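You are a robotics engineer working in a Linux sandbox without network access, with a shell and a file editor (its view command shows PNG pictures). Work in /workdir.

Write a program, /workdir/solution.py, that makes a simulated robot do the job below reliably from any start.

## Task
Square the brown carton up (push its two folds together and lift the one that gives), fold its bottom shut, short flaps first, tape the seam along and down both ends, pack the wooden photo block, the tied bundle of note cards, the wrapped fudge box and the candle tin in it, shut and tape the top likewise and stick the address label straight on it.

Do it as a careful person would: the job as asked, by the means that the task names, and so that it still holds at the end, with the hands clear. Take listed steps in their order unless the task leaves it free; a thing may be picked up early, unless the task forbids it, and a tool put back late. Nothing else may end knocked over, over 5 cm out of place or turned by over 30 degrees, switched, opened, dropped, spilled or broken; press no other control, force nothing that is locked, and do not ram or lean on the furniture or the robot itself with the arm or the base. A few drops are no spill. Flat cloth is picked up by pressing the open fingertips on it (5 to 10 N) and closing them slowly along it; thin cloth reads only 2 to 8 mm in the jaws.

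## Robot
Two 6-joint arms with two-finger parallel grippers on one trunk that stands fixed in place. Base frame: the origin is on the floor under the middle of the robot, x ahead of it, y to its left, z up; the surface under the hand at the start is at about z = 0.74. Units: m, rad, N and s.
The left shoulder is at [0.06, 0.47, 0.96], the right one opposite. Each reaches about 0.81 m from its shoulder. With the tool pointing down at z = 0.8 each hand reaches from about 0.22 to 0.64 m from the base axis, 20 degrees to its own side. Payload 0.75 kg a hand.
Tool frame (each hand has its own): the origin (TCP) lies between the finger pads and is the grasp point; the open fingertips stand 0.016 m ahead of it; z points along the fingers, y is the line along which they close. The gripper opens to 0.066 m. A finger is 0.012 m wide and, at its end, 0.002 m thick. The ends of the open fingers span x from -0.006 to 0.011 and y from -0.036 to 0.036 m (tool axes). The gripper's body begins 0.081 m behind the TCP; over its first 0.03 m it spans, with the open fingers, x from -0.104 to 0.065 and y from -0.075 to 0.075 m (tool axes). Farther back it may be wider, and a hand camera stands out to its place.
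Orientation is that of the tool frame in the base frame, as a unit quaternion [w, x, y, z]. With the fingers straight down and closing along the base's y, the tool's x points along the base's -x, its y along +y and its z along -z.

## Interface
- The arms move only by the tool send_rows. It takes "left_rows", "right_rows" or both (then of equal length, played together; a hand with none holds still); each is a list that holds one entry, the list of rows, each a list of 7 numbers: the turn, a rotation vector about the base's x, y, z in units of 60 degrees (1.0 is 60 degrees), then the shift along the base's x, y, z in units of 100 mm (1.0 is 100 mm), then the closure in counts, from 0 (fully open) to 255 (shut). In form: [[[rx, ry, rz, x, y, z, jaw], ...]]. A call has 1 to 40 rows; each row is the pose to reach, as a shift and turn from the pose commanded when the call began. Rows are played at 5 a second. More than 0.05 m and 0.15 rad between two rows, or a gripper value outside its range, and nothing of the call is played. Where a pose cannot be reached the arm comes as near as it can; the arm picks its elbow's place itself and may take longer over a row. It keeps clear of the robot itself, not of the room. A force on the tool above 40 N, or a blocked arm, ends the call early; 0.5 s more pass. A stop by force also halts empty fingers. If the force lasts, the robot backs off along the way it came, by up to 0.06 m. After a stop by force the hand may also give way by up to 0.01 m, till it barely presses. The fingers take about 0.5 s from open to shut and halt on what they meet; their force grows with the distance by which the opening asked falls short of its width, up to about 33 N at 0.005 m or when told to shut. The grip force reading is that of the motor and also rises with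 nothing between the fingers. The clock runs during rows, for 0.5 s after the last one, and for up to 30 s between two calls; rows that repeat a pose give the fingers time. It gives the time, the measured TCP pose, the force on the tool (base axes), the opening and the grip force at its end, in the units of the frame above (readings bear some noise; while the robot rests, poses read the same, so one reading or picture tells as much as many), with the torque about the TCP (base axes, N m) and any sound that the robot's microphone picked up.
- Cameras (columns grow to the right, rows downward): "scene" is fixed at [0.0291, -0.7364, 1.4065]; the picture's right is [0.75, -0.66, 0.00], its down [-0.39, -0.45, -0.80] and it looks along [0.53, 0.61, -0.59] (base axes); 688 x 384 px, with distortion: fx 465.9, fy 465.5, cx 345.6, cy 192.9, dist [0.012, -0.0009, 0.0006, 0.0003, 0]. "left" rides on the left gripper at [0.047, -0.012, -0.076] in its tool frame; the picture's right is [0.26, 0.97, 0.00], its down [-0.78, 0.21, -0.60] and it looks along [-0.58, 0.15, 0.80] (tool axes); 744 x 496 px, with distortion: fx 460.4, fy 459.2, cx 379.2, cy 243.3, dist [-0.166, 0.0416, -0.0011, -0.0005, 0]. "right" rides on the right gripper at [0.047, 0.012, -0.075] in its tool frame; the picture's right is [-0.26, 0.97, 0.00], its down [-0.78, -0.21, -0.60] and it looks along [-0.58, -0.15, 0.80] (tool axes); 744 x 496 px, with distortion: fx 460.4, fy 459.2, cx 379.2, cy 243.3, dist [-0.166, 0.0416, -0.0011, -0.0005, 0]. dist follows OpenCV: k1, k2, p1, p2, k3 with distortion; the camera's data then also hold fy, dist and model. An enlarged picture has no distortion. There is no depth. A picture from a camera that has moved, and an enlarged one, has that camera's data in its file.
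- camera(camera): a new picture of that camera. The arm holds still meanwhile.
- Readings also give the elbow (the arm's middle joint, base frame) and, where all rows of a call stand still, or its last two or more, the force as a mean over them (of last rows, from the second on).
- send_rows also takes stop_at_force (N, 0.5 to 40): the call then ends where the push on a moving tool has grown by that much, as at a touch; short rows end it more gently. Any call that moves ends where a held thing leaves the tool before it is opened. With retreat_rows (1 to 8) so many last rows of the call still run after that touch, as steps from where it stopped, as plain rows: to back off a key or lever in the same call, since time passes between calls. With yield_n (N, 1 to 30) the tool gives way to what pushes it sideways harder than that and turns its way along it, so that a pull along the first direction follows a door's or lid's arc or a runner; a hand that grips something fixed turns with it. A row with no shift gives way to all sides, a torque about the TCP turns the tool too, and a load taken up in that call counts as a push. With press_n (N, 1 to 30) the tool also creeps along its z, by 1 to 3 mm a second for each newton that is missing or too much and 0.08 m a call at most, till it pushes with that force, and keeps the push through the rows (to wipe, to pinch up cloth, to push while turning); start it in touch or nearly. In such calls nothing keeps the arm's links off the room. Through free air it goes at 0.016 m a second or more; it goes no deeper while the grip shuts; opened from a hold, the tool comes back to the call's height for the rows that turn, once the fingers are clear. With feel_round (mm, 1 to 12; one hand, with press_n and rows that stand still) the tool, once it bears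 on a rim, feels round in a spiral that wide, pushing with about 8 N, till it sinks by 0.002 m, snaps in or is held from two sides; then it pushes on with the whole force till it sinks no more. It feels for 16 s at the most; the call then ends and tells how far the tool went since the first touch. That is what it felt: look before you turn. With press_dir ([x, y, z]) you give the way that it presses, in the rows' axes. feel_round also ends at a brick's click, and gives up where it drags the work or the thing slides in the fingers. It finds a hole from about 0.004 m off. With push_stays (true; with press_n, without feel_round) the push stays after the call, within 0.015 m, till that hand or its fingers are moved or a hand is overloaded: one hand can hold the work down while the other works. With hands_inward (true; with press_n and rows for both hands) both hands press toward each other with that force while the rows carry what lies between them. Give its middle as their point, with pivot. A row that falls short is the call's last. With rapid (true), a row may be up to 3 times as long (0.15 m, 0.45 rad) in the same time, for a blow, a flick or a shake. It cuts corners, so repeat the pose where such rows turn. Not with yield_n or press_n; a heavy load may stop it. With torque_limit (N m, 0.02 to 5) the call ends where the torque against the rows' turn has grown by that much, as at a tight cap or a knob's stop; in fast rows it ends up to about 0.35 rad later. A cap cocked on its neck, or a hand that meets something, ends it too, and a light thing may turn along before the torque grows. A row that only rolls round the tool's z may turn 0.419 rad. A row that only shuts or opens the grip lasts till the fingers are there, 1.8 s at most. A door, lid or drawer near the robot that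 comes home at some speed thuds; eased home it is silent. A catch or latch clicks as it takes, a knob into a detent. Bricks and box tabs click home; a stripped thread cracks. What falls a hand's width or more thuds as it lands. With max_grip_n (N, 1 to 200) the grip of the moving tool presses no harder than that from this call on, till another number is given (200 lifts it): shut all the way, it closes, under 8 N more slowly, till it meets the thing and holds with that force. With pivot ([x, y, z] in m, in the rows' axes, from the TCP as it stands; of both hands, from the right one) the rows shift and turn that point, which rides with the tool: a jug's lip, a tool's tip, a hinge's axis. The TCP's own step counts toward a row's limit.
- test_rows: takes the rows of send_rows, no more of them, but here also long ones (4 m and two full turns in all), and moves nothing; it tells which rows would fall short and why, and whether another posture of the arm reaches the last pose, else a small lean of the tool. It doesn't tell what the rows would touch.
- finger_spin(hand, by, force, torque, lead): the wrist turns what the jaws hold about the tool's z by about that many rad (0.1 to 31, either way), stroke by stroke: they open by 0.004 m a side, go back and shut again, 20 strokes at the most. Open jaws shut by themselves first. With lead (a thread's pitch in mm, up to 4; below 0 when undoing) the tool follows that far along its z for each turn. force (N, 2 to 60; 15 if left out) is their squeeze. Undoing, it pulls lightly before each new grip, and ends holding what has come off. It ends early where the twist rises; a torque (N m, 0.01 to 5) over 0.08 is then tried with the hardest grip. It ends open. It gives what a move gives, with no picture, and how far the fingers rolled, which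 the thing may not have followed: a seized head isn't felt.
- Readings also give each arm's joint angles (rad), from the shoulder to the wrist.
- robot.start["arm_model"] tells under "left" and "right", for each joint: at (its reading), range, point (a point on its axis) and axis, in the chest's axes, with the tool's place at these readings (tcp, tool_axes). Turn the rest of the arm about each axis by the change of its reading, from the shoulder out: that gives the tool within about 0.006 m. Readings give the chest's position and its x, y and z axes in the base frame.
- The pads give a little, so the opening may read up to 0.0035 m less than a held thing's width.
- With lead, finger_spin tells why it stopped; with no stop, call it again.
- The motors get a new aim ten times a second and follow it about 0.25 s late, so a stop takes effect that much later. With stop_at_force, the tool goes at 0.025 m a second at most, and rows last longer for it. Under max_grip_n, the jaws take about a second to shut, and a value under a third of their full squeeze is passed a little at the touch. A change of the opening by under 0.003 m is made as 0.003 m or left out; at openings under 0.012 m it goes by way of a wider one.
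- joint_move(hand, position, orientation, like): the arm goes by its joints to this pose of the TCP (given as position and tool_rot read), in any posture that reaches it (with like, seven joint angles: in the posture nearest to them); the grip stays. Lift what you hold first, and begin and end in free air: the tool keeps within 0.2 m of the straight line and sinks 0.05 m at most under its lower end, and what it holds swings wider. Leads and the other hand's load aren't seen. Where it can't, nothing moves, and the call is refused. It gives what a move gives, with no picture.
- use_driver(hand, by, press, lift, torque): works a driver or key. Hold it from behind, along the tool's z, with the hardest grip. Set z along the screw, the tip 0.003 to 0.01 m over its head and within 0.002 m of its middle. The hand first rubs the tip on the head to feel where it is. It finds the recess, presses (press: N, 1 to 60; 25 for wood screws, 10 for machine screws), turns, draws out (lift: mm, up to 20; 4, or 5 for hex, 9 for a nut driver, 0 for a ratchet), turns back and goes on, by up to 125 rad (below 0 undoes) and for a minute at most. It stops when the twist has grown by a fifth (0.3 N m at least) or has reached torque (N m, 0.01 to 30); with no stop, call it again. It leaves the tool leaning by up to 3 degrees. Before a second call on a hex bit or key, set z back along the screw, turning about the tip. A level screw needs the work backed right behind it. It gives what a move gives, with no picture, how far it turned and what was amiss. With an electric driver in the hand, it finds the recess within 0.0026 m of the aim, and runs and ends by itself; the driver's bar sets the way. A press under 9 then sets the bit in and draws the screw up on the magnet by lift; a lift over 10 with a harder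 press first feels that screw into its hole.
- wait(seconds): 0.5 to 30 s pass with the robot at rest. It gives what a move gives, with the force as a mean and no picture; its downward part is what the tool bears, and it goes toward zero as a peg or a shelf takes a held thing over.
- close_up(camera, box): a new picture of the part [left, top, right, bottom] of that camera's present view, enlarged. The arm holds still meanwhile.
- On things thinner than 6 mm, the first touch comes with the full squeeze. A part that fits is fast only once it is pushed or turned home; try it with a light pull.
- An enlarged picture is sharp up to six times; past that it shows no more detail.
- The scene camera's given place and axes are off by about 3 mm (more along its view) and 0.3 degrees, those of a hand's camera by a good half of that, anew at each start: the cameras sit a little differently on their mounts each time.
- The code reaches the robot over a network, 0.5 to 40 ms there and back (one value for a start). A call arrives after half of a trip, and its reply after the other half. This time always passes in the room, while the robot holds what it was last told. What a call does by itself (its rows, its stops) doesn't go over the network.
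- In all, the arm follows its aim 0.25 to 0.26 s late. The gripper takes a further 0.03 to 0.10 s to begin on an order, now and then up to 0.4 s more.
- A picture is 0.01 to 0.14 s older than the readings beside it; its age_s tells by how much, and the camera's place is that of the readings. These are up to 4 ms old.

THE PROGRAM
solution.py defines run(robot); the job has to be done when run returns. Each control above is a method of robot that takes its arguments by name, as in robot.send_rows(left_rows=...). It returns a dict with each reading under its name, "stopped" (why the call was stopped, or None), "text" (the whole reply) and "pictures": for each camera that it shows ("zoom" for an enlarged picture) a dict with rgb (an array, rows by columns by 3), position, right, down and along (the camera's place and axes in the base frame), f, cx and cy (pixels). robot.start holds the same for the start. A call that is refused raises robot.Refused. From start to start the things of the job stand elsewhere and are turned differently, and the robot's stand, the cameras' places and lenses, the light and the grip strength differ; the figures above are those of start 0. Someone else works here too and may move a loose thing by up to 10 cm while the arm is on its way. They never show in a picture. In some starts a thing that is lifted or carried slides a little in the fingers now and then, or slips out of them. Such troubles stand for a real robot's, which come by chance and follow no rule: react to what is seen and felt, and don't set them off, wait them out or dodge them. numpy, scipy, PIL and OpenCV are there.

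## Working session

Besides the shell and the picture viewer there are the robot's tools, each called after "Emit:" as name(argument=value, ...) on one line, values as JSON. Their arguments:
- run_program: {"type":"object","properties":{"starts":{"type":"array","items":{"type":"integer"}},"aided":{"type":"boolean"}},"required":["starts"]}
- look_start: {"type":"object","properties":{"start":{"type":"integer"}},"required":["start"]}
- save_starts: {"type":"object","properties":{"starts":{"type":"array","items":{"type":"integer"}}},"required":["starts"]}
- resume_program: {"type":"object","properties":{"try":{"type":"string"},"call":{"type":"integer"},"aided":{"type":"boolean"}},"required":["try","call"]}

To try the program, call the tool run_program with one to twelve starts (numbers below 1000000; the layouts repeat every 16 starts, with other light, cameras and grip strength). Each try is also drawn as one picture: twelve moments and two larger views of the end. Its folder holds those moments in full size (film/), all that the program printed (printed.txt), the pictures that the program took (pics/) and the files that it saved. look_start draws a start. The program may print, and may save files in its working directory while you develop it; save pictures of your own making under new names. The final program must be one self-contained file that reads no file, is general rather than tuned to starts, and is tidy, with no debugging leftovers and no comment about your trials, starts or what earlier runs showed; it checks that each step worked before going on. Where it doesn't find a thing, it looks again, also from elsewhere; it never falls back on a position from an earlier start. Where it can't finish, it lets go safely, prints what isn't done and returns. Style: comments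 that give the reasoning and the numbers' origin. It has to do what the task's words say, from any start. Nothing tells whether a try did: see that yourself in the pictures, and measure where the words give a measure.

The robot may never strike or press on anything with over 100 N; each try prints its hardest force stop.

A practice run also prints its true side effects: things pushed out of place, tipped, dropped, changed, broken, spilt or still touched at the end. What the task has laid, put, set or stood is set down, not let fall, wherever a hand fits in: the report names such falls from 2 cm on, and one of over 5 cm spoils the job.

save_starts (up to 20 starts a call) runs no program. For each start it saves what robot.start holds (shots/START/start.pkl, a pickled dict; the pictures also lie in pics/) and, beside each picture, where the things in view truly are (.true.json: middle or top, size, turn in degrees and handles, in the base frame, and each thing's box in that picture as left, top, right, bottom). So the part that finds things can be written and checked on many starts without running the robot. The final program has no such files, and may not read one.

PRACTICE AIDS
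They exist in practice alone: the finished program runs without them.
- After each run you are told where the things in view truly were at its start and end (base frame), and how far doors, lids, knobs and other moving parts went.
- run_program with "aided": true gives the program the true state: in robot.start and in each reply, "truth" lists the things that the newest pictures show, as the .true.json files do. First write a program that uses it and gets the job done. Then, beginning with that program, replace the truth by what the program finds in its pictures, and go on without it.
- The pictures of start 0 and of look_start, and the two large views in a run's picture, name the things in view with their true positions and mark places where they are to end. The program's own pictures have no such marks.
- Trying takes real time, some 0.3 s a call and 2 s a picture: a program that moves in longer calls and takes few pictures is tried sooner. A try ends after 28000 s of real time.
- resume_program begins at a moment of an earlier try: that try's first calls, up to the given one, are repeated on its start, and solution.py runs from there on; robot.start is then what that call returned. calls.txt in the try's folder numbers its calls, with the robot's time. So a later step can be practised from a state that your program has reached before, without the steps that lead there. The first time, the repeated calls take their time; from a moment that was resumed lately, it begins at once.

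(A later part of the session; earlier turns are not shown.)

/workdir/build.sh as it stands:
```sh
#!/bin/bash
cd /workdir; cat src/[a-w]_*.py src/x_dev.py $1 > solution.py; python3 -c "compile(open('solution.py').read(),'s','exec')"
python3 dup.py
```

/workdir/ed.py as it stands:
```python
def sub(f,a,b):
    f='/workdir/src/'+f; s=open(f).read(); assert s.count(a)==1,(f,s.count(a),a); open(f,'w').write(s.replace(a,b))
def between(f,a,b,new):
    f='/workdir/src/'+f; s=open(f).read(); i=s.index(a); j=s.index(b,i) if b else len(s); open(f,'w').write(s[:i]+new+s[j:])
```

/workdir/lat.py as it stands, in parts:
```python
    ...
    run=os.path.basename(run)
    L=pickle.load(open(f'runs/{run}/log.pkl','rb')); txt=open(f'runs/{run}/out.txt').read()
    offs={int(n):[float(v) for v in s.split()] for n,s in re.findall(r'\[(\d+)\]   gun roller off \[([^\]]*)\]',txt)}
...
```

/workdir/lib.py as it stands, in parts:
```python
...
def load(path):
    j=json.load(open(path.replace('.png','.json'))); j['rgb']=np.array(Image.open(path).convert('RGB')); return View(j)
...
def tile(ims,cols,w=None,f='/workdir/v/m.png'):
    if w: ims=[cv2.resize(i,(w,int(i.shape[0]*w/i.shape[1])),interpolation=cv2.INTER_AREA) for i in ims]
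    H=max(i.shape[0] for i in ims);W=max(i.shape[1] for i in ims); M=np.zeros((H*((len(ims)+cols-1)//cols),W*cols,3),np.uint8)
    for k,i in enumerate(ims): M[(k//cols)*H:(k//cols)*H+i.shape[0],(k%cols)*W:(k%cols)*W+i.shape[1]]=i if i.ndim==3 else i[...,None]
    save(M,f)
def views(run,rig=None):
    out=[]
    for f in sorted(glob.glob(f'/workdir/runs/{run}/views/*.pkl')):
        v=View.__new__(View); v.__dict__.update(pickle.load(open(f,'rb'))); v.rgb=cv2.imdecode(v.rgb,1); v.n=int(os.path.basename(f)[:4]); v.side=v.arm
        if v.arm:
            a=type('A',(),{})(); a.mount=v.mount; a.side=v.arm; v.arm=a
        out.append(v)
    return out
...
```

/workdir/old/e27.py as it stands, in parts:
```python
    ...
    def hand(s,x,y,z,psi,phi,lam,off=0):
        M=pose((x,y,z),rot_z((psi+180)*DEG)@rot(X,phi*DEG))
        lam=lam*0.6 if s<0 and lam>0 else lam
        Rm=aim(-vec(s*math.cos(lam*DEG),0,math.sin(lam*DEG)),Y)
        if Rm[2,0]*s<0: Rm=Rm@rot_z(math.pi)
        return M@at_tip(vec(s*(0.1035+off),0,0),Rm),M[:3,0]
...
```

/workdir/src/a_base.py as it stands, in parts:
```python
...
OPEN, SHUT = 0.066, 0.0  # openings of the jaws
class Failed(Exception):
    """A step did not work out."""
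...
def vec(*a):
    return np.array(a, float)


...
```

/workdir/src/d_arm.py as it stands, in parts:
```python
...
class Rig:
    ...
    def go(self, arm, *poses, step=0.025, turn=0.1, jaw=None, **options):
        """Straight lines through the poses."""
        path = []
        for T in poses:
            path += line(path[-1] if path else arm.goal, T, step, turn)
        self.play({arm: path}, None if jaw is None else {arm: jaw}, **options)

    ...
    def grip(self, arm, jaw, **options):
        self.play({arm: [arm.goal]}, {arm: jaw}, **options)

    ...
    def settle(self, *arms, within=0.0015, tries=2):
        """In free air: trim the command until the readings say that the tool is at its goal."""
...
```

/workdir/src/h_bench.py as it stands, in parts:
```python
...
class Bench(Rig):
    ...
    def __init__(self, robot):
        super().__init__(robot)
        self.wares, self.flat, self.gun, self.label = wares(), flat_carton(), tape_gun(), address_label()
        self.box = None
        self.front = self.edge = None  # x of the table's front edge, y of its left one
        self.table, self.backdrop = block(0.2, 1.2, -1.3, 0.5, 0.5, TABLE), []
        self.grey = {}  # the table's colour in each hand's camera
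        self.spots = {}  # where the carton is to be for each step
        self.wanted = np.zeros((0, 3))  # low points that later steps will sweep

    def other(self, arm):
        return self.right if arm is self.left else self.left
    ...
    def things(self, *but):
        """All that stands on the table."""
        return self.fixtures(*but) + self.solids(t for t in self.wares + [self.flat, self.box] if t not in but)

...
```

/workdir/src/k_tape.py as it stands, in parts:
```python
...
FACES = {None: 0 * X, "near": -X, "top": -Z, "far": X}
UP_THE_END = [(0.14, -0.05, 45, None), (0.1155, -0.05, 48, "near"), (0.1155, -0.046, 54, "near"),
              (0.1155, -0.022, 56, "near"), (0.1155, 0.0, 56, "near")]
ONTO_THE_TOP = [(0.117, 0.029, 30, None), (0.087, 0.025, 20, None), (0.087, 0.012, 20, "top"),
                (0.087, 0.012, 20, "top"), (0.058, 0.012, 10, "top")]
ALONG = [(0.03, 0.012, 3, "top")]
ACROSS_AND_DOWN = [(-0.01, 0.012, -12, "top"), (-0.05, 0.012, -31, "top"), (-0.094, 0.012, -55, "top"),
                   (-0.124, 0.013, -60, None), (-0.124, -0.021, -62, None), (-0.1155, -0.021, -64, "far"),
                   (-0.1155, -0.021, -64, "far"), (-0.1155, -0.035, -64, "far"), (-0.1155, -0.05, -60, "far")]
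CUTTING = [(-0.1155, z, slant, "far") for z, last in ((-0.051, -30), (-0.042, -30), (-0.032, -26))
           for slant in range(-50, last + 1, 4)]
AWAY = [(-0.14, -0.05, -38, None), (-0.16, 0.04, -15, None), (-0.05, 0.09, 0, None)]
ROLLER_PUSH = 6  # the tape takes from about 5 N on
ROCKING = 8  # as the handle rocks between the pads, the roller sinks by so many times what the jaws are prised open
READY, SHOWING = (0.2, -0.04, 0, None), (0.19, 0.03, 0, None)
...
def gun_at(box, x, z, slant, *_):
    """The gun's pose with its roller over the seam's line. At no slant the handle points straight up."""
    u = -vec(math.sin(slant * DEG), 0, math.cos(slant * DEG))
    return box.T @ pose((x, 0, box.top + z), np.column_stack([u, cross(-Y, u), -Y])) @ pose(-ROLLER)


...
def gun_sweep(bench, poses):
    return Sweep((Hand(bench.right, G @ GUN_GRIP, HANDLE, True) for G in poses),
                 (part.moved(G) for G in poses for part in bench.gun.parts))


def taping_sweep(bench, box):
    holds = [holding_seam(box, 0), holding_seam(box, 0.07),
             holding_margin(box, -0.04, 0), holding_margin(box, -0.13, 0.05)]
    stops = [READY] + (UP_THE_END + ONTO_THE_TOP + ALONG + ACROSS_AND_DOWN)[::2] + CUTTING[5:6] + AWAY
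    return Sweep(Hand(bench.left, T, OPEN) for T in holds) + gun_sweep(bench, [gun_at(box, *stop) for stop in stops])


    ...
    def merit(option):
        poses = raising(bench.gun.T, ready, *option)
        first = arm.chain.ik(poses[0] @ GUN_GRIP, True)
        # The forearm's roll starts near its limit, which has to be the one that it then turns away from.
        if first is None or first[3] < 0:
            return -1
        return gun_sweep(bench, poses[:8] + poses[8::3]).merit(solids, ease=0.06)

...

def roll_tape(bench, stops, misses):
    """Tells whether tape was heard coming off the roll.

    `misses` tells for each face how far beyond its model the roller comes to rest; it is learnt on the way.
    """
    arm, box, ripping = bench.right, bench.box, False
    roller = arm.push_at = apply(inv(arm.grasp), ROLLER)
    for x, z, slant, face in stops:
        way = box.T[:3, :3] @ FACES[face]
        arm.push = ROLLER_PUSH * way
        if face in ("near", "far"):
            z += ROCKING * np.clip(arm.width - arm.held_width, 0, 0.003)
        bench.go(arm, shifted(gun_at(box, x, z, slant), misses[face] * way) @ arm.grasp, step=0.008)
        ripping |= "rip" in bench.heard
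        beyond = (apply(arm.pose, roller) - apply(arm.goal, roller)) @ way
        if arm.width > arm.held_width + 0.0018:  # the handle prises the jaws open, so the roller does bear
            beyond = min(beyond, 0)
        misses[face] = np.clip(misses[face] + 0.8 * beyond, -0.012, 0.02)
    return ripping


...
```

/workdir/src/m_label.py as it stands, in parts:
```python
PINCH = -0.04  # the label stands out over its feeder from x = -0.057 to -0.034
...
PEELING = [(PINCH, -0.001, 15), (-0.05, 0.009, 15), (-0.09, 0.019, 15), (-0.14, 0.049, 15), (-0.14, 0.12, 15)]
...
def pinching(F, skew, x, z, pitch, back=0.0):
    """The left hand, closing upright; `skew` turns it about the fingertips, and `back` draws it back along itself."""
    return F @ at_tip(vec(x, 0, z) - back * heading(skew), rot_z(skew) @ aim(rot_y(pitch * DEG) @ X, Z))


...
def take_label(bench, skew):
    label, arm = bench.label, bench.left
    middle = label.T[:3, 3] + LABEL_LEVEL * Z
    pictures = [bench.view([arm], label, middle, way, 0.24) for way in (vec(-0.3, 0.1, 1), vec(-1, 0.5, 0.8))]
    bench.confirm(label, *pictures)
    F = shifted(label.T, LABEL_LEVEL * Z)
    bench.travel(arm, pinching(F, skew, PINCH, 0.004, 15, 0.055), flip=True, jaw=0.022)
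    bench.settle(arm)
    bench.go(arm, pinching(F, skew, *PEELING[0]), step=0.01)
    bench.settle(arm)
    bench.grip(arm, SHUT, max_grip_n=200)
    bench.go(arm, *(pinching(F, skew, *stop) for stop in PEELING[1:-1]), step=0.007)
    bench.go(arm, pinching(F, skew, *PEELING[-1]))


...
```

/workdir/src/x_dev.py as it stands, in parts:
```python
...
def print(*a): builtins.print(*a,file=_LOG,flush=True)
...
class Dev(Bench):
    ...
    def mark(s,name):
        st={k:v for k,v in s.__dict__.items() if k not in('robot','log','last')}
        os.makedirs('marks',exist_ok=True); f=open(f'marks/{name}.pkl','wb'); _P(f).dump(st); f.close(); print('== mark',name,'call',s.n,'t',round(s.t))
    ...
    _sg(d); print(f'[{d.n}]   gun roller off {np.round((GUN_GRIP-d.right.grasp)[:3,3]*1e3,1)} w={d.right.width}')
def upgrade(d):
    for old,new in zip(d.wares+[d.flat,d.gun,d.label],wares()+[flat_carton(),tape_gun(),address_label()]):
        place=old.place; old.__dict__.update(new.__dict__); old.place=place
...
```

```bash
cd /workdir; export OMP_NUM_THREADS=1; python - <<'E'
import pickle,numpy as np,glob,re
for f in sorted(glob.glob('runs/10[0-3]_start*/log.pkl')):
    L=pickle.load(open(f,'rb'))
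    out=open(f.replace('log.pkl','out.txt')).read()
    for m in re.finditer(r'\[(\d+)\] RETRY: (the fingers miss.*)',out):
        n=int(m.group(1)); rows=[r for r in L if n-5<=r[0]<=n]
        print(f[5:17],m.group(2),[(r[0],r[2].split('<')[0][:8],round(r[4][0][3]*1e3,1),round(r[4][1][3]*1e3,1)) for r in rows])
E
cat src/i_carry.py; cat src/l_pack.py
```

```text
100_start48/ the fingers miss the candle tin [(101, 'pick_up', 66.0, 65.6), (102, 'pick_up', 66.0, 65.6), (103, 'pick_up', 66.0, 65.6), (104, 'pick_up', 0.0, 65.6), (105, 'pick_up', 63.6, 65.6), (106, 'pick_up', 63.6, 65.6)]
100_start58/ the fingers miss the note cards [(115, 'pick_up', 65.9, 65.9), (116, 'pick_up', 65.9, 65.9), (117, 'settle', 65.9, 65.9), (118, 'pick_up', 65.5, 65.9), (119, 'pick_up', 65.5, 65.9), (120, 'pick_up', 65.9, 65.9)]
100_start62/ the fingers miss the photo block [(132, 'pick_up', 66.0, 65.6), (133, 'settle', 66.0, 65.6), (134, 'settle', 66.0, 65.6), (135, 'pick_up', 65.6, 65.6), (136, 'pick_up', 65.6, 65.6), (137, 'pick_up', 66.0, 65.6)]
100_start62/ the fingers miss the photo block [(138, 'pick_up', 66.0, 65.6), (139, 'pick_up', 66.0, 65.6), (140, 'pick_up', 66.0, 65.6), (141, 'pick_up', 65.6, 65.6), (142, 'pick_up', 65.6, 65.6), (143, 'pick_up', 66.0, 65.6)]
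100_start62/ the fingers miss the photo block [(146, 'pick_up', 66.0, 65.6), (147, 'settle', 66.0, 65.6), (148, 'settle', 66.0, 65.6), (149, 'pick_up', 65.6, 65.6), (150, 'pick_up', 65.6, 65.6), (151, 'pick_up', 66.0, 65.6)]
101_start64/ the fingers miss the photo block [(421, 'pick_up', 66.0, 66.0), (422, 'settle', 66.0, 66.0), (423, 'pick_up', 66.0, 66.0), (424, 'pick_up', 66.0, 0.0), (425, 'pick_up', 66.0, 65.5), (426, 'pick_up', 66.0, 65.5)]
101_start65/ the fingers miss the candle tin [(141, 'settle', 66.0, 66.0), (142, 'settle', 66.0, 66.0), (143, 'pick_up', 66.0, 66.0), (144, 'pick_up', 0.0, 66.0), (145, 'pick_up', 64.0, 66.0), (146, 'pick_up', 64.0, 66.0)]
101_start75/ the fingers miss the note cards [(514, 'pick_up', 65.9, 65.9), (515, 'pick_up', 65.9, 65.9), (516, 'settle', 65.9, 65.9), (517, 'pick_up', 65.9, 65.9), (518, 'pick_up', 65.9, 65.9), (519, 'pick_up', 65.9, 65.9)]
101_start76/ the fingers miss the photo block [(512, 'pick_up', 66.0, 66.0), (513, 'pick_up', 66.0, 66.0), (514, 'pick_up', 66.0, 66.0), (515, 'pick_up', 66.0, 0.0), (516, 'pick_up', 66.0, 66.0), (517, 'pick_up', 66.0, 66.0)]
101_start77/ the fingers miss the photo block [(471, 'pick_up', 66.0, 66.0), (472, 'settle', 66.0, 66.0), (473, 'pick_up', 66.0, 66.0), (474, 'pick_up', 0.0, 66.0), (475, 'pick_up', 66.0, 66.0), (476, 'pick_up', 66.0, 66.0)]
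101_start78/ the fingers miss the note cards [(505, 'pick_up', 66.0, 66.0), (506, 'settle', 66.0, 66.0), (507, 'pick_up', 66.0, 66.0), (508, 'pick_up', 66.0, 0.0), (509, 'pick_up', 66.0, 63.5), (510, 'pick_up', 66.0, 63.5)]
103_start90/ the fingers miss the note cards [(119, 'pick_up', 66.0, 65.8), (120, 'settle', 66.0, 65.8), (121, 'settle', 66.0, 65.8), (122, 'pick_up', 65.5, 65.8), (123, 'pick_up', 65.5, 65.8), (124, 'pick_up', 66.0, 65.8)]
103_start90/ the fingers miss the photo block [(478, 'settle', 66.0, 66.0), (479, 'settle', 66.0, 66.0), (480, 'pick_up', 66.0, 66.0), (481, 'pick_up', 66.0, 0.0), (482, 'pick_up', 66.0, 66.0), (483, 'pick_up', 66.0, 66.0)]
103_start93/ the fingers miss the fudge box [(560, 'pick_up', 65.7, 61.9), (561, 'settle', 65.7, 61.9), (562, 'pick_up', 65.7, 61.9), (563, 'pick_up', 65.7, 0.0), (564, 'pick_up', 65.7, 62.1), (565, 'pick_up', 65.7, 62.1)]
103_start95/ the fingers miss the photo block [(446, 'pick_up', 65.9, 65.9), (447, 'pick_up', 65.9, 65.9), (448, 'pick_up', 65.9, 65.9), (449, 'pick_up', 65.9, 0.0), (450, 'pick_up', 65.9, 65.9), (451, 'pick_up', 65.9, 65.9)]


PEEK = pose((0.045, 0, -0.1))  # from a grasp to where the camera sees the thing clear of the fingers


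def grasps(ware):
    """Pairs (cost, tool pose in the ware's axes) for taking it across its narrow side, by its upper part."""
    return [(abs(lean) / 100 + abs(side) / 25, at_tip(Z * ware.grip_level, R))
            for turn in range(0, 360, 30 if ware.round else 180) for lean in range(-24, 25, 8) for side in (-7, 0, 7)
            for R in [rot_z(turn * DEG) @ aim(-Z, X) @ rot_y(lean * DEG) @ rot_x(side * DEG)]]


def grasp_merit(bench, arm, ware, T):
    """The fingers must keep off what is to stay in place, but may brush a loose neighbour."""
    sweep = Sweep(Hand(arm, P, ware.width + 0.012) for P in (T, shifted(T, 0.035 * Z), T @ PEEK))
    loose = bench.solids(t for t in bench.wares + [bench.flat] if t is not ware)
    merit = sweep.merit([solid.grown(0.003) for solid in bench.fixtures()] + bench.solids([bench.box]), 0.012)
    return merit if merit <= 0 else min(merit, (clearance(sweep.points, loose) + 0.003) / 0.01)


def holds_on(bench, ware):
    """Each arm's best few ways to take a ware where it lies: pairs (cost, (arm, grasp))."""
    holds = []
    for arm in bench.arms:
        rated = [(cost, grasp_merit(bench, arm, ware, ware.T @ G), G) for cost, G in grasps(ware)]
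        usable = [(cost + 1 - merit, (arm, G)) for cost, merit, G in rated if merit > 0]
        holds += sorted(usable, key=lambda pair: pair[0])[:10]
    return holds


def pick_up(bench, arm, ware, G):
    bench.park(bench.other(arm))
    bench.travel(arm, ware.T @ G @ PEEK, jaw=OPEN)
    bench.confirm(ware, bench.picture(arm, ware))
    T = ware.T @ G
    bench.go(arm, shifted(T, 0.03 * Z), jaw=ware.width + 0.012)
    bench.settle(arm)
    bench.go(arm, T, step=0.01)
    if arm.lag[2] < 0.005:
        bench.grip(arm, SHUT, max_grip_n=12)  # 5 times the heaviest ware's need, and too little to dent a box
    if not -0.006 < arm.width - ware.width < 0.004:
        bench.grip(arm, ware.width + 0.012)
        bench.shift(arm, 0.05 * Z)
        raise Failed(f"the fingers miss the {ware.name}")
    bench.hold(arm, ware, G, 0.08)
    bench.shift(arm, 0.03 * Z, step=0.015)


def put_down(bench, arm, T, on_top=False):
    """Lower the held ware to the tool pose T, let go and rise. Tells whether it got down, not onto another thing.

    It may have slid in the fingers by as much as they reach down its sides, and then lands that much earlier.
    """
    ware = arm.thing
    # Stretched out, the arm is softer by the square of its reach, and trails by as much more in free air.
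    softer = max(1, np.linalg.norm((T[:3, 3] - arm.chain.shoulder)[:2]) / 0.5) ** 2
    for height in (0.022, 0.011, 0):
        bench.go(arm, shifted(T, height * Z), step=0.012 if height else 0.005)
        if arm.lag[2] > 0.007 * softer:
            break
        if height:
            bench.settle(arm, tries=1)
    down = arm.pose[2, 3] - T[2, 3] < 0.016
    if not (down or on_top):
        bench.shift(arm, 0.03 * Z)
        raise Failed(f"the {ware.name} comes down on something")
    bench.release(arm, ware.width + 0.008)
    bench.shift(arm, 0.035 * Z, step=0.012)
    return down


def move_ware(bench, ware, places, use=lambda place: 1):
    """Take a ware to the best of the pairs (cost, place); use(place) tells how well a place serves."""
    options = [(a + b, (*hold, place)) for a, hold in holds_on(bench, ware) for b, place in places]

    def merit(option):
        arm, G, place = option
        value = 1.4 * grasp_merit(bench, arm, ware, on_table(*place) @ G) - 0.4  # given the choice, no tight fit
        return value if value <= 0 else min(value, use(place))

    arm, G, place = choose(options, merit, f"moving the {ware.name}")
    pick_up(bench, arm, ware, G)
    T = on_table(*place) @ G
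    bench.travel(arm, shifted(T, 0.03 * Z))
    put_down(bench, arm, T)


def free_places(bench, ware, busy, cost):
    """The best places, by cost(places), for a ware: on the table, off the points `busy` and with room for fingers."""
    places = np.stack(np.meshgrid(np.arange(bench.front + 0.03, 0.62, 0.012), np.arange(-0.3, bench.edge - 0.03, 0.012),
                                  np.arange(0, 180, 45) * DEG), -1).reshape(-1, 3)
    body, bays = (spread_out(part.skin(0.02), places) for part in (ware.parts[0], ware.bay))

    def room(points, solids):
        flat = points.reshape(-1, 3)
        return np.min([solid.distance(flat) for solid in solids], axis=0).reshape(len(places), -1).min(1)

    def off(points):
        return cKDTree(np.r_[points[:, :2], [[9, 9]]]).query(body[..., :2])[0].min(1)

    others = [other for other in bench.wares if other is not ware and other.place is not None]
    loose = bench.solids(others + [bench.flat, bench.box])
    inside = np.minimum(body[..., 0].min(1) - bench.front, bench.edge - body[..., 1].max(1))
    free = (inside > 0.008) & (off(busy) > 0.016) & (room(body, loose) > 0.008) & (room(body, bench.fixtures()) > 0.02)
    hemmed = room(body, [other.bay.moved(other.T) for other in others] + TRUNK) < 0
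    costs = cost(places) + 0.3 * (off(bench.wanted) < 0.02) + 0.3 * (room(bays, loose) < 0) + 0.3 * hemmed
    best = np.flatnonzero(free)[np.argsort(costs[free])]
    # Neighbouring places are alike, so beyond the first few only some are kept. The poorer ones are for a hand that
    # doesn't reach the best.
    return [(costs[i], places[i]) for i in np.r_[best[:20], best[20:300:5], best[300::len(best) // 100 + 1]]]


def move_aside(bench, ware, busy):
    """Off the points `busy`, and to the left where there is room."""
    if clearance(busy, ware.solids) < 0.01:
        move_ware(bench, ware, free_places(bench, ware, busy, lambda p: 0.5 * (bench.edge - p[:, 1])))


def clear_table(bench):
    """The wares are easiest to get at while the carton lies flat, so they go now where no step will meet them."""
    for ware in sorted(bench.wares, key=lambda ware: -ware.place[1]):
        with contextlib.suppress(NoRoom):
            bench.attempt(move_aside, ware, bench.wanted)
    bench.see_wares()


def make_room(bench, sweep):
    """Move the wares that are in the way of a step aside."""
    for _ in range(10):
        blocking = [ware for ware in bench.wares if ware.place is not None and clearance(sweep.low, ware.solids) < 0.01]
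        if not blocking:
            return
        costs = {ware: min([cost for cost, _ in holds_on(bench, ware)], default=9) for ware in blocking}
        bench.attempt(move_aside, min(blocking, key=lambda ware: costs[ware] - 3 * ware.place[1]), sweep.low)
        bench.see_wares()
    raise Failed("the wares stay in the way")


def plan_shove(bench, thing, place, holds):
    """Plan to slide a thing to a place with one of the holds: pairs (cost, hands in the thing's axes).

    Gives the hands and the stations on the way, and clears that way.
    """
    A, B = thing.T, on_table(*place)
    aside = [shifted(A, d) for d in (0.04 * Y, -0.04 * Y, -0.04 * X)] + [shifted(B, -0.1 * X)]
    vias = [[], [pose(B[:3, 3], A[:3, :3])], [pose(A[:3, 3], B[:3, :3])]] + [[via] for via in aside]

    def sweep(option):
        hands, stations = option
        way = [A] + [F for a, b in zip([A] + stations, stations) for F in line(a, b, 0.03, 0.15)]
        coming = [hand._replace(T=shifted(hand.T, 0.045 * Z) @ pose(-0.03 * Z)) for hand in hands]
        return (Sweep(hand._replace(T=F @ hand.T) for F in (A, B) for hand in coming) +
                Sweep((hand._replace(T=F @ hand.T) for F in way for hand in hands),
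                      (part.moved(F) for F in way[1:] for part in thing.parts)))

    fixtures = bench.fixtures(thing) + bench.solids([bench.box] * (thing is not bench.box))
    fixtures = [solid.grown(-0.004) for solid in fixtures]  # the thing may lie right beside them at first
    options = [(cost + 0.05 * len(via), (hands, via + [B])) for cost, hands in holds for via in vias]
    option = choose(options, lambda option: sweep(option).merit(fixtures, 0.015), f"moving the {thing.name}")
    make_room(bench, sweep(option))
    return option


def plan_stage(bench, thing, place, holds):
    """The same, but for only a part of the way if no one hold stays within reach for all of it."""
    for share in (1, 0.7, 0.5, 0.25):
        with contextlib.suppress(NoRoom):
            return plan_shove(bench, thing, place_of(blend(thing.T, on_table(*place), share)), holds)
    raise NoRoom(f"there is no room or reach for moving the {thing.name}")


def shove(bench, thing, hands, stations):
    """The hands have hold of the thing; take it through the stations. Their pushes turn with it."""
    way = [F for a, b in zip([thing.T] + stations, stations) for F in line(a, b, 0.012, 0.06)]
    bench.play({hand.arm: [F @ hand.T for F in way] for hand in hands},
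               pushes={hand.arm: [(F @ inv(thing.T))[:3, :3] @ hand.arm.push for F in way] for hand in hands})
    bench.settle(*(hand.arm for hand in hands), within=0.004, tries=1)
    thing.place = place_of(way[-1])


def is_at(thing, place, slack=1.0):
    distance, angle = gap(thing.T, on_table(*place))
    return distance < 0.012 * slack and angle < 5 * DEG * slack


FLOOR = 0.0075  # the box's floor is two layers of card
# Where each ware is set down in the box, and the end that it is then pushed to. The hand's rail fits between the
# short flaps only near the middle. The two low wares go to the ends, where the short flaps dip in when they are folded.
SLOTS = [((-0.018, 0), -1), ((0.012, 0), 1), ((0, 0.032), 0), ((0, -0.036), 0)]


def in_box(x, y, z, lean=0):
    """The hand reaching into the box, with its camera toward the robot."""
    return at_tip(vec(x, y, FLOOR + z), aim(-Z, -X) @ rot_y(lean * DEG))


def way_in(box, ware, slot, lean):
    """Down into the box nearer its middle, so that the ware can't catch on the rim, then over to the slot."""
    x, y = slot
    return [box.T @ in_box(x, y * share, ware.grip_level + z, lean)
            for share, z in ((0.6, 0.13), (0.6, 0.066), (0.6, 0.055), (1, 0.043), (1, 0.033), (1, 0))]


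def packing_sweep(bench, box):
    hands = [Hand(bench.right, T, OPEN)
             for ware, (slot, _) in zip(bench.wares, SLOTS) for T in way_in(box, ware, slot, 0)]
    return Sweep(hands, box.solids + [FOOT.moved(box.T)])


def push_to_end(bench, ware, x, end):
    """The shut fingers go down behind the ware and open, which pushes it on beyond where the hand could go."""
    arm, B = bench.right, bench.box.T
    behind = x - end * (ware.width / 2 + 0.008)
    bench.go(arm, B @ in_box(behind, 0, 0.042), jaw=SHUT)
    bench.settle(arm)
    bench.go(arm, B @ in_box(behind, 0, 0.0095), step=0.01)
    bench.go(arm, B @ in_box(end * 0.008, 0, 0.0095), step=0.005)
    for jaw in (0.022, 0.044, OPEN, 0.055):
        bench.grip(arm, jaw)
    bench.go(arm, B @ in_box(0, 0, 0.045))


def plan_packing(bench, ware, slot):
    """The hand's lean in the box, and a function that rates a place of the ware and gives the best grasp there."""
    arm, box = bench.right, bench.box
    solids = [solid.grown(-0.003) for solid in box.solids]
    lean = choose([(abs(lean) / 100, lean) for lean in (0, -5, 5, -10, 10)],
                  lambda lean: Sweep(Hand(arm, T, OPEN) for T in way_in(box, ware, slot, lean)).merit(solids, 0.012),
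                  f"packing the {ware.name}")
    holds = [pose(-FLOOR * Z, rot_z(turn * DEG)) @ in_box(0, 0, ware.grip_level, lean)
             for turn in range(0, 360, 30 if ware.round else 180)]

    def best_hold(place):
        return max(((grasp_merit(bench, arm, ware, on_table(*place) @ G), G) for G in holds), key=lambda pair: pair[0])

    return lean, best_hold


def pack(bench, ware, slot, end):
    arm, box = bench.right, bench.box
    if ware.place is None:  # it has slipped out over the box and lies in it
        return
    best_hold = plan_packing(bench, ware, slot)[1]
    if best_hold(ware.place)[0] < 0.6:  # then it is first brought within the right hand's reach
        near = vec(bench.front + 0.07, box.place[1] + 0.22)
        places = free_places(bench, ware, np.zeros((0, 3)), lambda p: 2 * np.linalg.norm(p[:, :2] - near, axis=1))
        move_ware(bench, ware, places, lambda place: best_hold(place)[0])
    bench.see_box(loose=(0, 1))
    lean, best_hold = plan_packing(bench, ware, slot)
    merit, G = best_hold(ware.place)
    if merit <= 0:
        raise Moved(f"the {ware.name} lies awkwardly")
    pick_up(bench, arm, ware, G)
    way = way_in(box, ware, slot, lean)
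    bench.travel(arm, way[0])
    bench.settle(arm)
    for T in way[1:-1]:
        bench.go(arm, T, step=0.015)
        if arm.lag[2] > 0.006 and T is not way[-2]:  # in the last step it may already stand on another ware
            bench.go(arm, way[0])
            raise Failed("the hand catches on the box")
    on_floor = put_down(bench, arm, way[-1], on_top=True)
    ware.place = None
    if end and on_floor:
        push_to_end(bench, ware, slot[0], end)
    bench.go(arm, way[2], way[0])


def find_fallen(bench, ware):
    """A ware that slipped out over the open box is looked for in there first."""
    box = bench.box
    if box and box.rim == RIM_UPRIGHT and clearance(ware.T[None, :3, 3], [FOOT.moved(box.T)]) < 0.03:
        picture = bench.view([bench.right], ware, apply(box.T, FLOOR * Z), Z, 0.34)
        inside = ware.moved(pose(FLOOR * Z))
        if inside.find([picture], box.place[:2] - 0.08, box.place[:2] + 0.08):
            if clearance(inside.T[None, :3, 3], [FOOT.moved(box.T)]) <= 0:
                ware.place = None
    if ware.place is not None:
        bench.seek(ware)
    ware.guessed = False


def open_up(bench):
    bench.see_wares()
    bench.attempt(spread_long_flaps)
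    bench.attempt(pull_box, bench.spots["pack"])
    bench.wanted = np.zeros((0, 3))


def pack_all(bench):
    for ware, slot in zip(bench.wares, SLOTS):
        bench.attempt(pack, ware, *slot)
```

```bash
cd /workdir; export OMP_NUM_THREADS=1; python - <<'E'
import pickle,numpy as np,glob,re
for f in sorted(glob.glob('runs/10[0-3]_start*/log.pkl')):
    L=pickle.load(open(f,'rb'))
    out=open(f.replace('log.pkl','out.txt')).read()
    rips={int(n) for n,s in re.findall(r'\[(\d+)\] ! \[.heard: ([^\]]*)',out) if 'rip' in s}
    res=[]
    for m in re.finditer(r'\[(\d+)\]   gun roller off \[ *([-\d.]+)',out):
        n=int(m.group(1)); rows=[r for r in L if r[0]>n and r[2].startswith('roll_tape')][:5]
        res.append(f"{float(m.group(2)):.0f}:"+'/'.join(f"{r[4][1][3]*1e3:.1f}"+('*' if r[0] in rips else '') for r in rows[1:]))
    tr=[m.group(1)[:40] for m in re.finditer(r'RETRY: (.*tape.*|.*right hand.*)',out)]
    if res: print(f[5:17],'  '.join(res),tr)
E
```

```text
100_start48/ 2:22.0*/22.4/22.8/23.0  4:21.8*/22.4/23.2*/23.2* ['a move ended early: stopped in row 19 (r', 'a move ended early: stopped in row 3 (ri']
100_start49/ 4:21.8*/22.1/22.3/22.3  3:22.0*/22.3/22.6*/22.6*  6:22.0*/22.3/22.6*/22.6*  3:22.0*/22.3/22.6*/22.6*  3:22.0*/22.3/22.6*/22.6*  1:22.0*/22.3/22.6*/22.7* ["the tape isn't on the far end", "the tape isn't on the far end", "the tape isn't on the far end", "the tape isn't on the far end"]
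100_start50/ 4:22.9/24.4/24.9*/24.9  4:23.2*/24.6/24.9*/25.2 []
100_start51/ -1:22.0/22.4/22.7*/22.7 ['a move ended early: stopped in row 1 (ri', 'a move ended early: stopped in row 4 (ri', 'a move ended early: stopped in row 2 (ri', 'a move ended early: stopped in row 2 (ri']
100_start52/ 3:21.8/22.2/22.2*/22.6  1:21.8*/21.8/22.2*/22.6* []
100_start53/ 0:21.9/22.3/22.4*/22.4  -1:21.9*/22.3/22.4*/22.6  5:22.3*/22.6/22.8*/22.8* ["the tape isn't on the far end", 'a move ended early: stopped in row 24 (r']
100_start55/ 1:21.8/22.0/22.1*/22.3  2:22.0*/22.1/22.5*/22.7*  -0:22.0*/22.3/22.9*/22.9 ["the tape isn't on the far end"]
100_start57/ 1:22.0/22.0/22.0*/22.3  -2:24.5/25.6/25.6/25.6 ["the tape doesn't take on the box's end"]
100_start58/ -0:21.8/22.6/22.9*/23.7  2:22.6*/23.7/24.1*/24.1 []
100_start60/ 3:21.8/22.3/22.6*/22.6  -0:21.8*/22.3/22.8*/22.9*  1:22.2*/22.8/23.3*/23.3  1:22.3*/22.9/23.5*/23.5  2:22.3*/22.9/23.5*/23.5  2:22.1*/22.6/23.2*/23.2* ["the tape isn't on the far end", "the tape isn't on the far end", "the tape isn't on the far end", "the tape isn't on the far end"]
101_start64/ 2:22.3/23.2/23.9*/24.2  -1:23.0*/23.9/24.4*/24.4 []
101_start65/ 3:21.8*/22.2/22.4/22.4  3:21.8*/22.2*/22.4*/22.4* []
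101_start67/ 1:22.4/23.4/24.1*/24.4 ['the tape gun keeps moving']
101_start69/ 1:21.8/22.3/22.5*/22.5 ['a move ended early: stopped in row 24 (r', 'a move ended early: stopped in row 6 (ri']
101_start71/ -2:21.8/22.1/22.1*/22.1  -0:21.8*/22.1/22.4*/22.4* []
101_start72/ -4:22.1/23.1/23.8*/23.8  -2:22.4*/23.5/24.1*/24.1 []
101_start73/ 3:23.3/24.8/25.2*/25.2  -2:24.1/25.2/25.2*/25.2  -1:24.1/25.5/25.5/25.5  -1:24.1/25.2/25.2/25.2  -2:24.1/25.5/25.5*/25.5  2:23.3*/25.2/25.5/25.5*  2:24.1*/25.2/25.5*/25.5  -0:23.7*/25.2/25.2/25.2  -3:24.1*/25.5/25.5*/25.5  1:23.7*/25.2/25.2*/25.2 ["the tape isn't on the far end", "the tape isn't on the near end", "the tape doesn't take on the box's end", "the tape doesn't take on the box's end", "the tape isn't on the seam", "the tape isn't on the far end", "the tape isn't on the far end", 'the tape gun keeps moving', "the tape isn't on the far end", 'the tape gun keeps moving']
101_start75/ 0:21.9/22.7/23.0*/23.0  3:22.1*/23.2/24.0*/24.0 []
101_start76/ 2:22.0/22.5/22.5*/22.5  -2:22.0*/22.2/22.5*/22.5* []
101_start77/ 1:22.1/22.8/23.4*/23.4  3:22.1*/22.8/23.8*/23.8* []
101_start78/ 5:21.7*/22.0/22.6/22.6  1:22.0*/22.3/22.6*/22.6* []
101_start79/ 1:22.0/22.8/23.2*/23.2  2:21.8*/22.3/22.9*/22.9* ['a move ended early: stopped in row 23 (r']
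102_start67/ 1:21.8/23.1/23.8*/24.1  -1:22.8*/24.1/24.4*/24.4 ['a move ended early: stopped in row 3 (ri', 'a move ended early: stopped in row 4 (ri']
102_start73/ -1:23.3/24.8/25.2*/25.2  3:23.7*/24.8/24.8/24.8  2:24.1*/25.2/25.2/25.2  0:23.3*/24.8/25.5*/25.5  3:23.3*/25.2/25.5*/25.5 ["the tape isn't on the far end", "the tape isn't on the far end", "the tape isn't on the far end"]
102_start81/ 3:21.8*/22.3/22.5/22.5  4:21.8*/22.3/22.7*/22.7* []
102_start82/ 3:21.8/22.1/22.7*/22.7  1:23.0/23.9/25.2/26.5 ['a move ended early: stopped in row 4 (ri', 'the tape gun keeps moving', 'the tape gun keeps moving']
102_start83/ 2:21.9/22.0/22.6*/22.6  0:21.7*/22.0/22.6*/22.8 ['a move ended early: stopped in row 2 (ri']
102_start84/ 5:22.1/23.0/23.4*/23.9  2:23.0/24.1/24.3*/24.5  2:22.7*/23.6/24.5/24.5* ["the tape isn't on the seam"]
102_start85/ -2:21.8/22.1/22.1*/22.1  1:21.8*/22.1/22.4*/22.4* []
102_start88/ -2:22.4/23.8/24.1*/24.1  -2:23.1/24.1/24.8*/24.8  -0:23.4*/24.8/24.8*/24.8 ["the tape isn't on the near end"]
102_start89/ 2:23.6/25.1/25.5*/25.5  1:23.2*/24.7/25.1*/25.1 []
103_start100 1:21.9/22.5/23.0*/23.2  1:22.5*/23.0/23.7/24.2* []
103_start101 -1:22.0/22.4/22.6*/22.6  -1:22.0*/22.4/22.8*/22.8* []
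103_start90/ 2:21.6/21.8/22.3*/22.3  -2:21.8*/22.3/23.0/23.0* []
103_start91/ 7:23.2*/24.7/25.1/25.1  -1:22.8*/23.9/24.3*/24.3 []
103_start92/ 0:22.1/22.8/23.3*/23.5  1:22.3*/23.0/23.5*/23.8 []
103_start93/ 2:21.9/22.2/22.4*/22.4  1:21.9*/22.2/22.6*/22.8* []
103_start94/ 5:22.7/23.4/24.1*/24.5  2:22.3*/23.4/23.8*/24.1 ['the tape gun has slid in the fingers']
103_start95/ 0:22.0/22.3/22.3*/22.3  -1:22.0*/22.3/23.0*/23.0 []
103_start96/ 8:23.2/24.9/25.2/25.2  4:23.0/24.4/24.6/24.6  3:23.0/24.1/24.4*/24.4 ["the tape doesn't take on the box's end", "the tape doesn't take on the box's end", 'a move ended early: stopped in row 24 (r', "the tape isn't on the far end", 'a move ended early: stopped in row 24 (r']
103_start97/ 2:21.9/21.9/22.1*/22.1  3:21.9*/22.1*/22.4*/22.4* []
103_start98/ -1:21.8/22.3/22.3*/22.3  2:22.1*/22.6/23.0*/23.0* []
103_start99/ 0:21.7/22.0/22.3*/22.3  -1:21.7*/22.0/22.6*/22.6* []
```

```bash
cd /workdir; export OMP_NUM_THREADS=1; cat legs.py; python - <<'E'
from lib import *
ims=[]
for run in ['103_start96','102_start73','102_start88','102_start84']:
    out=open(f'runs/{run}/out.txt').read()
    import re
    ns=[int(n) for n in re.findall(r"\[(\d+)\] RETRY: the tape isn't",out)]
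    V=views(run)
    for n in ns[:3]:
        vs=[v for v in V if v.n<=n][-2:]
        for v in vs:
            im=v.rgb[60:440,170:600].copy(); cv2.putText(im,f'{run} {v.n}',(5,20),0,0.6,(0,255,0),2); ims.append(im)
tile(ims,4,380)
E
```

```text
from lib import *
ims=[]
for run in sys.argv[1:]:
    for v in [v for v in views(run) if 'check_tape' in v.where and 'see_box' not in v.where]:
        im=cv2.resize(v.rgb[80:400,200:560],(225,200),interpolation=cv2.INTER_AREA); cv2.putText(im,f'{run[:3]}_{run[9:]} {v.n}',(3,14),0,0.45,(255,255,0)); ims.append(im)
tile(ims,min(len(ims),8))
```

View /workdir/v/m.png

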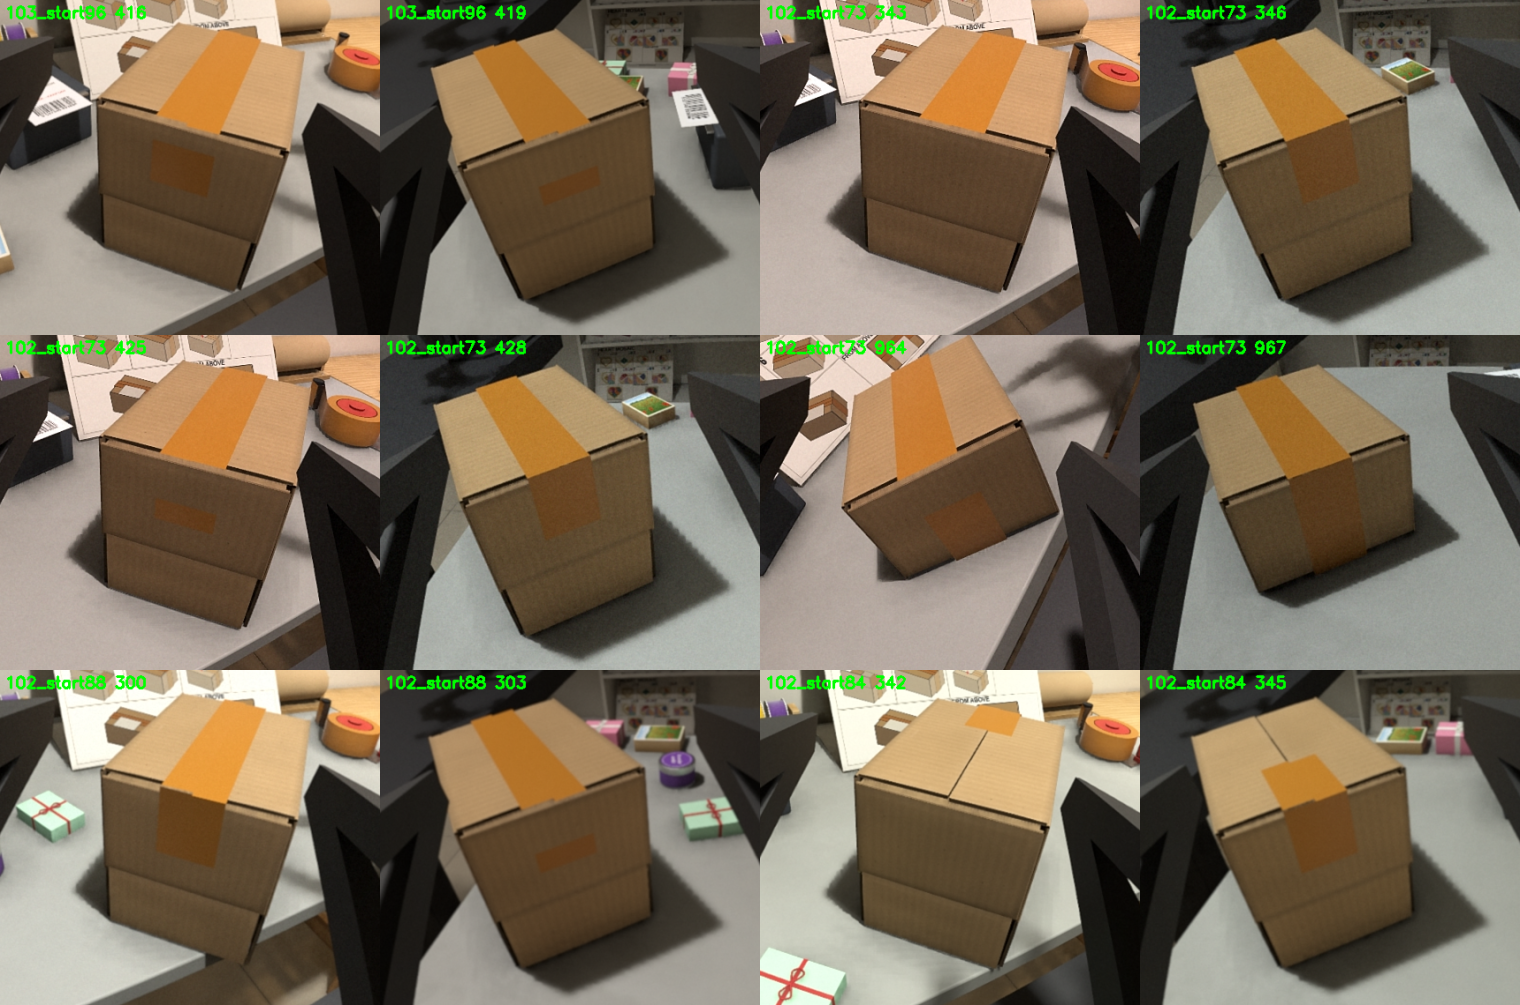

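```bash
cd /workdir; export OMP_NUM_THREADS=1; python - <<'E'
from ed import *
sub('k_tape.py','''(0.1155, -0.046, 54, "near"),
              (0.1155, -0.022, 56, "near"), (0.1155, 0.0, 56, "near")]''','''(0.1155, -0.046, 54, "near"),
              (0.1155, -0.046, 54, "near"), (0.1155, -0.022, 56, "near"), (0.1155, 0.0, 56, "near")]''')
sub('k_tape.py','''def roll_tape(bench, stops, misses):''','''def steepen(bench, x, z, slant):
    """A weak grip lets the handle rock back, so the gun is slanted by as much more, where there is room and reach."""
    room = bench.things(bench.box) + [bench.table]
    for more in range(round(bench.rocked), 0, -2):
        steeper = slant + math.copysign(more, slant)
        if gun_sweep(bench, [gun_at(bench.box, x, z, steeper)]).merit(room, 0.012) > 0.5:
            return steeper
    return slant


def roll_tape(bench, stops, misses):''')
sub('k_tape.py','''            z += ROCKING * np.clip(arm.width - arm.held_width, 0, 0.003)
''','''            sunk = ROCKING * np.clip(arm.width - arm.held_width, 0, 0.003)
            bench.rocked = max(bench.rocked, 600 * sunk - 3)  # about 0.6 degrees a millimetre; 3 degrees do no harm
            z += sunk
            slant = steepen(bench, x, z, slant)
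''')
sub('k_tape.py','''    stops = [READY] + (UP_THE_END + ONTO_THE_TOP + ALONG + ACROSS_AND_DOWN)[::2] + CUTTING[5:6] + AWAY''','''    stops = [READY] + UP_THE_END[:1] + (UP_THE_END + ONTO_THE_TOP + ALONG + ACROSS_AND_DOWN)[3::2] + CUTTING[5:6] + AWAY''')
sub('h_bench.py','''        self.wanted = np.zeros((0, 3))  # low points that later steps will sweep
''','''        self.wanted = np.zeros((0, 3))  # low points that later steps will sweep
        self.rocked = 0  # degrees by which the tape gun has been felt to rock in the grip
''')
sub('m_label.py','''    bench.go(arm, pinching(F, skew, *PEELING[0]), step=0.01)
    bench.settle(arm)
    bench.grip(arm, SHUT, max_grip_n=200)
''','''    # Jaws that don't shut have caught the feeder's lip as well, and would twist the label as they slide off it.
    for x in PINCH - vec(0, 0.003, 0.006):
        bench.go(arm, pinching(F, skew, x, *PEELING[0][1:]), step=0.01)
        bench.settle(arm)
        bench.grip(arm, SHUT, max_grip_n=200)
        if arm.width < 0.001:
            break
        bench.grip(arm, 0.022)
    else:
        bench.go(arm, pinching(F, skew, *PEELING[0], 0.055))
        raise Failed("the fingers don't shut on the label")
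''')
sub('x_dev.py','''        upgrade(d)
''','''        upgrade(d); d.__dict__.setdefault('rocked',0)
''')
E
cat > q3.py <<'E'
from lib import *
for run in ['103_start96','103_start90','103_start91','103_start92','103_start93','103_start94','103_start95','103_start97','103_start98','103_start99','103_start100','103_start101']:
  for k in (7,13):
    try: d=mark(run,k)
    except FileNotFoundError: continue
    d.rocked=11.4; d.gun.place=None
    print(run,k,[round(steepen(d,x,z+0.016,s)-s) for x,z,s,f in UP_THE_END+ACROSS_AND_DOWN+CUTTING[:3] if f in('near','far')])
E
python q3.py; awk 'length>120' src/[a-w]_*.py; grep -n "grip(" src/j_carton.py; for r in runs/103_start96 runs/103_start92; do grep "== mark" $r/out.txt | tr '\n' ';'; echo; done
```

```text
103_start96 7 [11, 11, 11, 11, 11, -11, -11, -11, -11, -11, -11, -11]
103_start90 7 [11, 11, 11, 11, 11, -11, -11, -11, -11, -11, -11, -11]
103_start90 13 [11, 11, 11, 11, 11, -11, -11, -9, -7, -11, -11, -11]
103_start91 7 [11, 11, 11, 11, 11, -11, -11, -11, -11, -11, -11, -11]
103_start91 13 [11, 11, 11, 11, 11, -11, -11, -9, -7, -11, -11, -11]
103_start92 7 [11, 11, 11, 11, 11, -11, -11, -11, -11, -11, -11, -11]
103_start92 13 [11, 11, 11, 11, 11, -11, -11, -9, -7, -11, -11, -11]
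103_start93 7 [11, 11, 11, 11, 11, -11, -11, -11, -11, -11, -11, -11]
103_start93 13 [11, 11, 11, 11, 11, -11, -11, -9, -7, -11, -11, -11]
103_start94 7 [11, 11, 11, 11, 11, -11, -11, -11, -11, -11, -11, -11]
103_start94 13 [11, 11, 11, 11, 11, -11, -11, -9, -7, -11, -11, -11]
103_start95 7 [11, 11, 11, 11, 11, -11, -11, -11, -11, -11, -11, -11]
103_start95 13 [11, 11, 11, 11, 11, -11, -11, -9, -7, -11, -11, -11]
103_start97 7 [11, 11, 11, 11, 11, -11, -11, -11, -11, -11, -11, -11]
103_start97 13 [11, 11, 11, 11, 11, -11, -11, -9, -7, -11, -11, -11]
103_start98 7 [11, 11, 11, 11, 11, -11, -11, -11, -11, -11, -11, -11]
103_start98 13 [11, 11, 11, 11, 11, -11, -11, -9, -7, -11, -11, -11]
103_start99 7 [11, 11, 11, 11, 11, -11, -11, -11, -11, -11, -11, -11]
103_start99 13 [11, 11, 11, 11, 11, -11, -11, -9, -7, -11, -11, -11]
103_start100 7 [11, 11, 11, 11, 11, -11, -11, -11, -11, -11, -11, -11]
103_start100 13 [11, 11, 11, 11, 11, -11, -11, -9, -7, -11, -11, -11]
103_start101 7 [11, 11, 11, 11, 11, -11, -11, -11, -11, -11, -11, -11]
103_start101 13 [11, 11, 11, 11, 11, -11, -11, -9, -7, -11, -11, -11]
224:        bench.grip(arm, SHUT, max_grip_n=200)
227:        bench.grip(arm, 0.03)
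== mark 1 call 55 t 140;== mark 2 call 81 t 185;== mark 3 call 81 t 185;== mark 4 call 118 t 282;== mark 5 call 165 t 380;== mark 6 call 182 t 430;== mark 7 call 218 t 564;
== mark 1 call 55 t 139;== mark 2 call 82 t 187;== mark 3 call 82 t 187;== mark 4 call 162 t 349;== mark 5 call 210 t 449;== mark 6 call 227 t 498;== mark 7 call 263 t 633;== mark 8 call 347 t 869;== mark 9 call 391 t 981;== mark 10 call 436 t 1116;== mark 11 call 660 t 1568;== mark 12 call 674 t 1594;== mark 13 call 712 t 1730;== mark 14 call 792 t 1961;
```

```bash
cd /workdir; export OMP_NUM_THREADS=1; python - <<'E'
from ed import *
sub('k_tape.py','''            sunk = ROCKING * np.clip(arm.width - arm.held_width, 0, 0.003)
            bench.rocked = max(bench.rocked, 600 * sunk - 3)  # about 0.6 degrees a millimetre; 3 degrees do no harm
            z += sunk
''','''            prised = np.clip(arm.width - arm.held_width, 0, 0.003)
            bench.rocked = max(bench.rocked, ROCKING * prised - 3)  # 3 degrees do no harm
            z += SINKING * prised
''')
sub('k_tape.py','''ROCKING = 8  # as the handle rocks between the pads, the roller sinks by so many times what the jaws are prised open''','''# A handle that rocks between the pads prises the jaws open. For each metre of that it turns by so many degrees (the
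# pads are 0.012 m wide), and the roller sinks by so many metres.
ROCKING, SINKING = 4800, 8''')
E
cat > ex/e60.py <<'E'
RESUME=[('103_start96',7)]
STOP=8
E
./build.sh ex/e60.py
```

```text
(no output)
```

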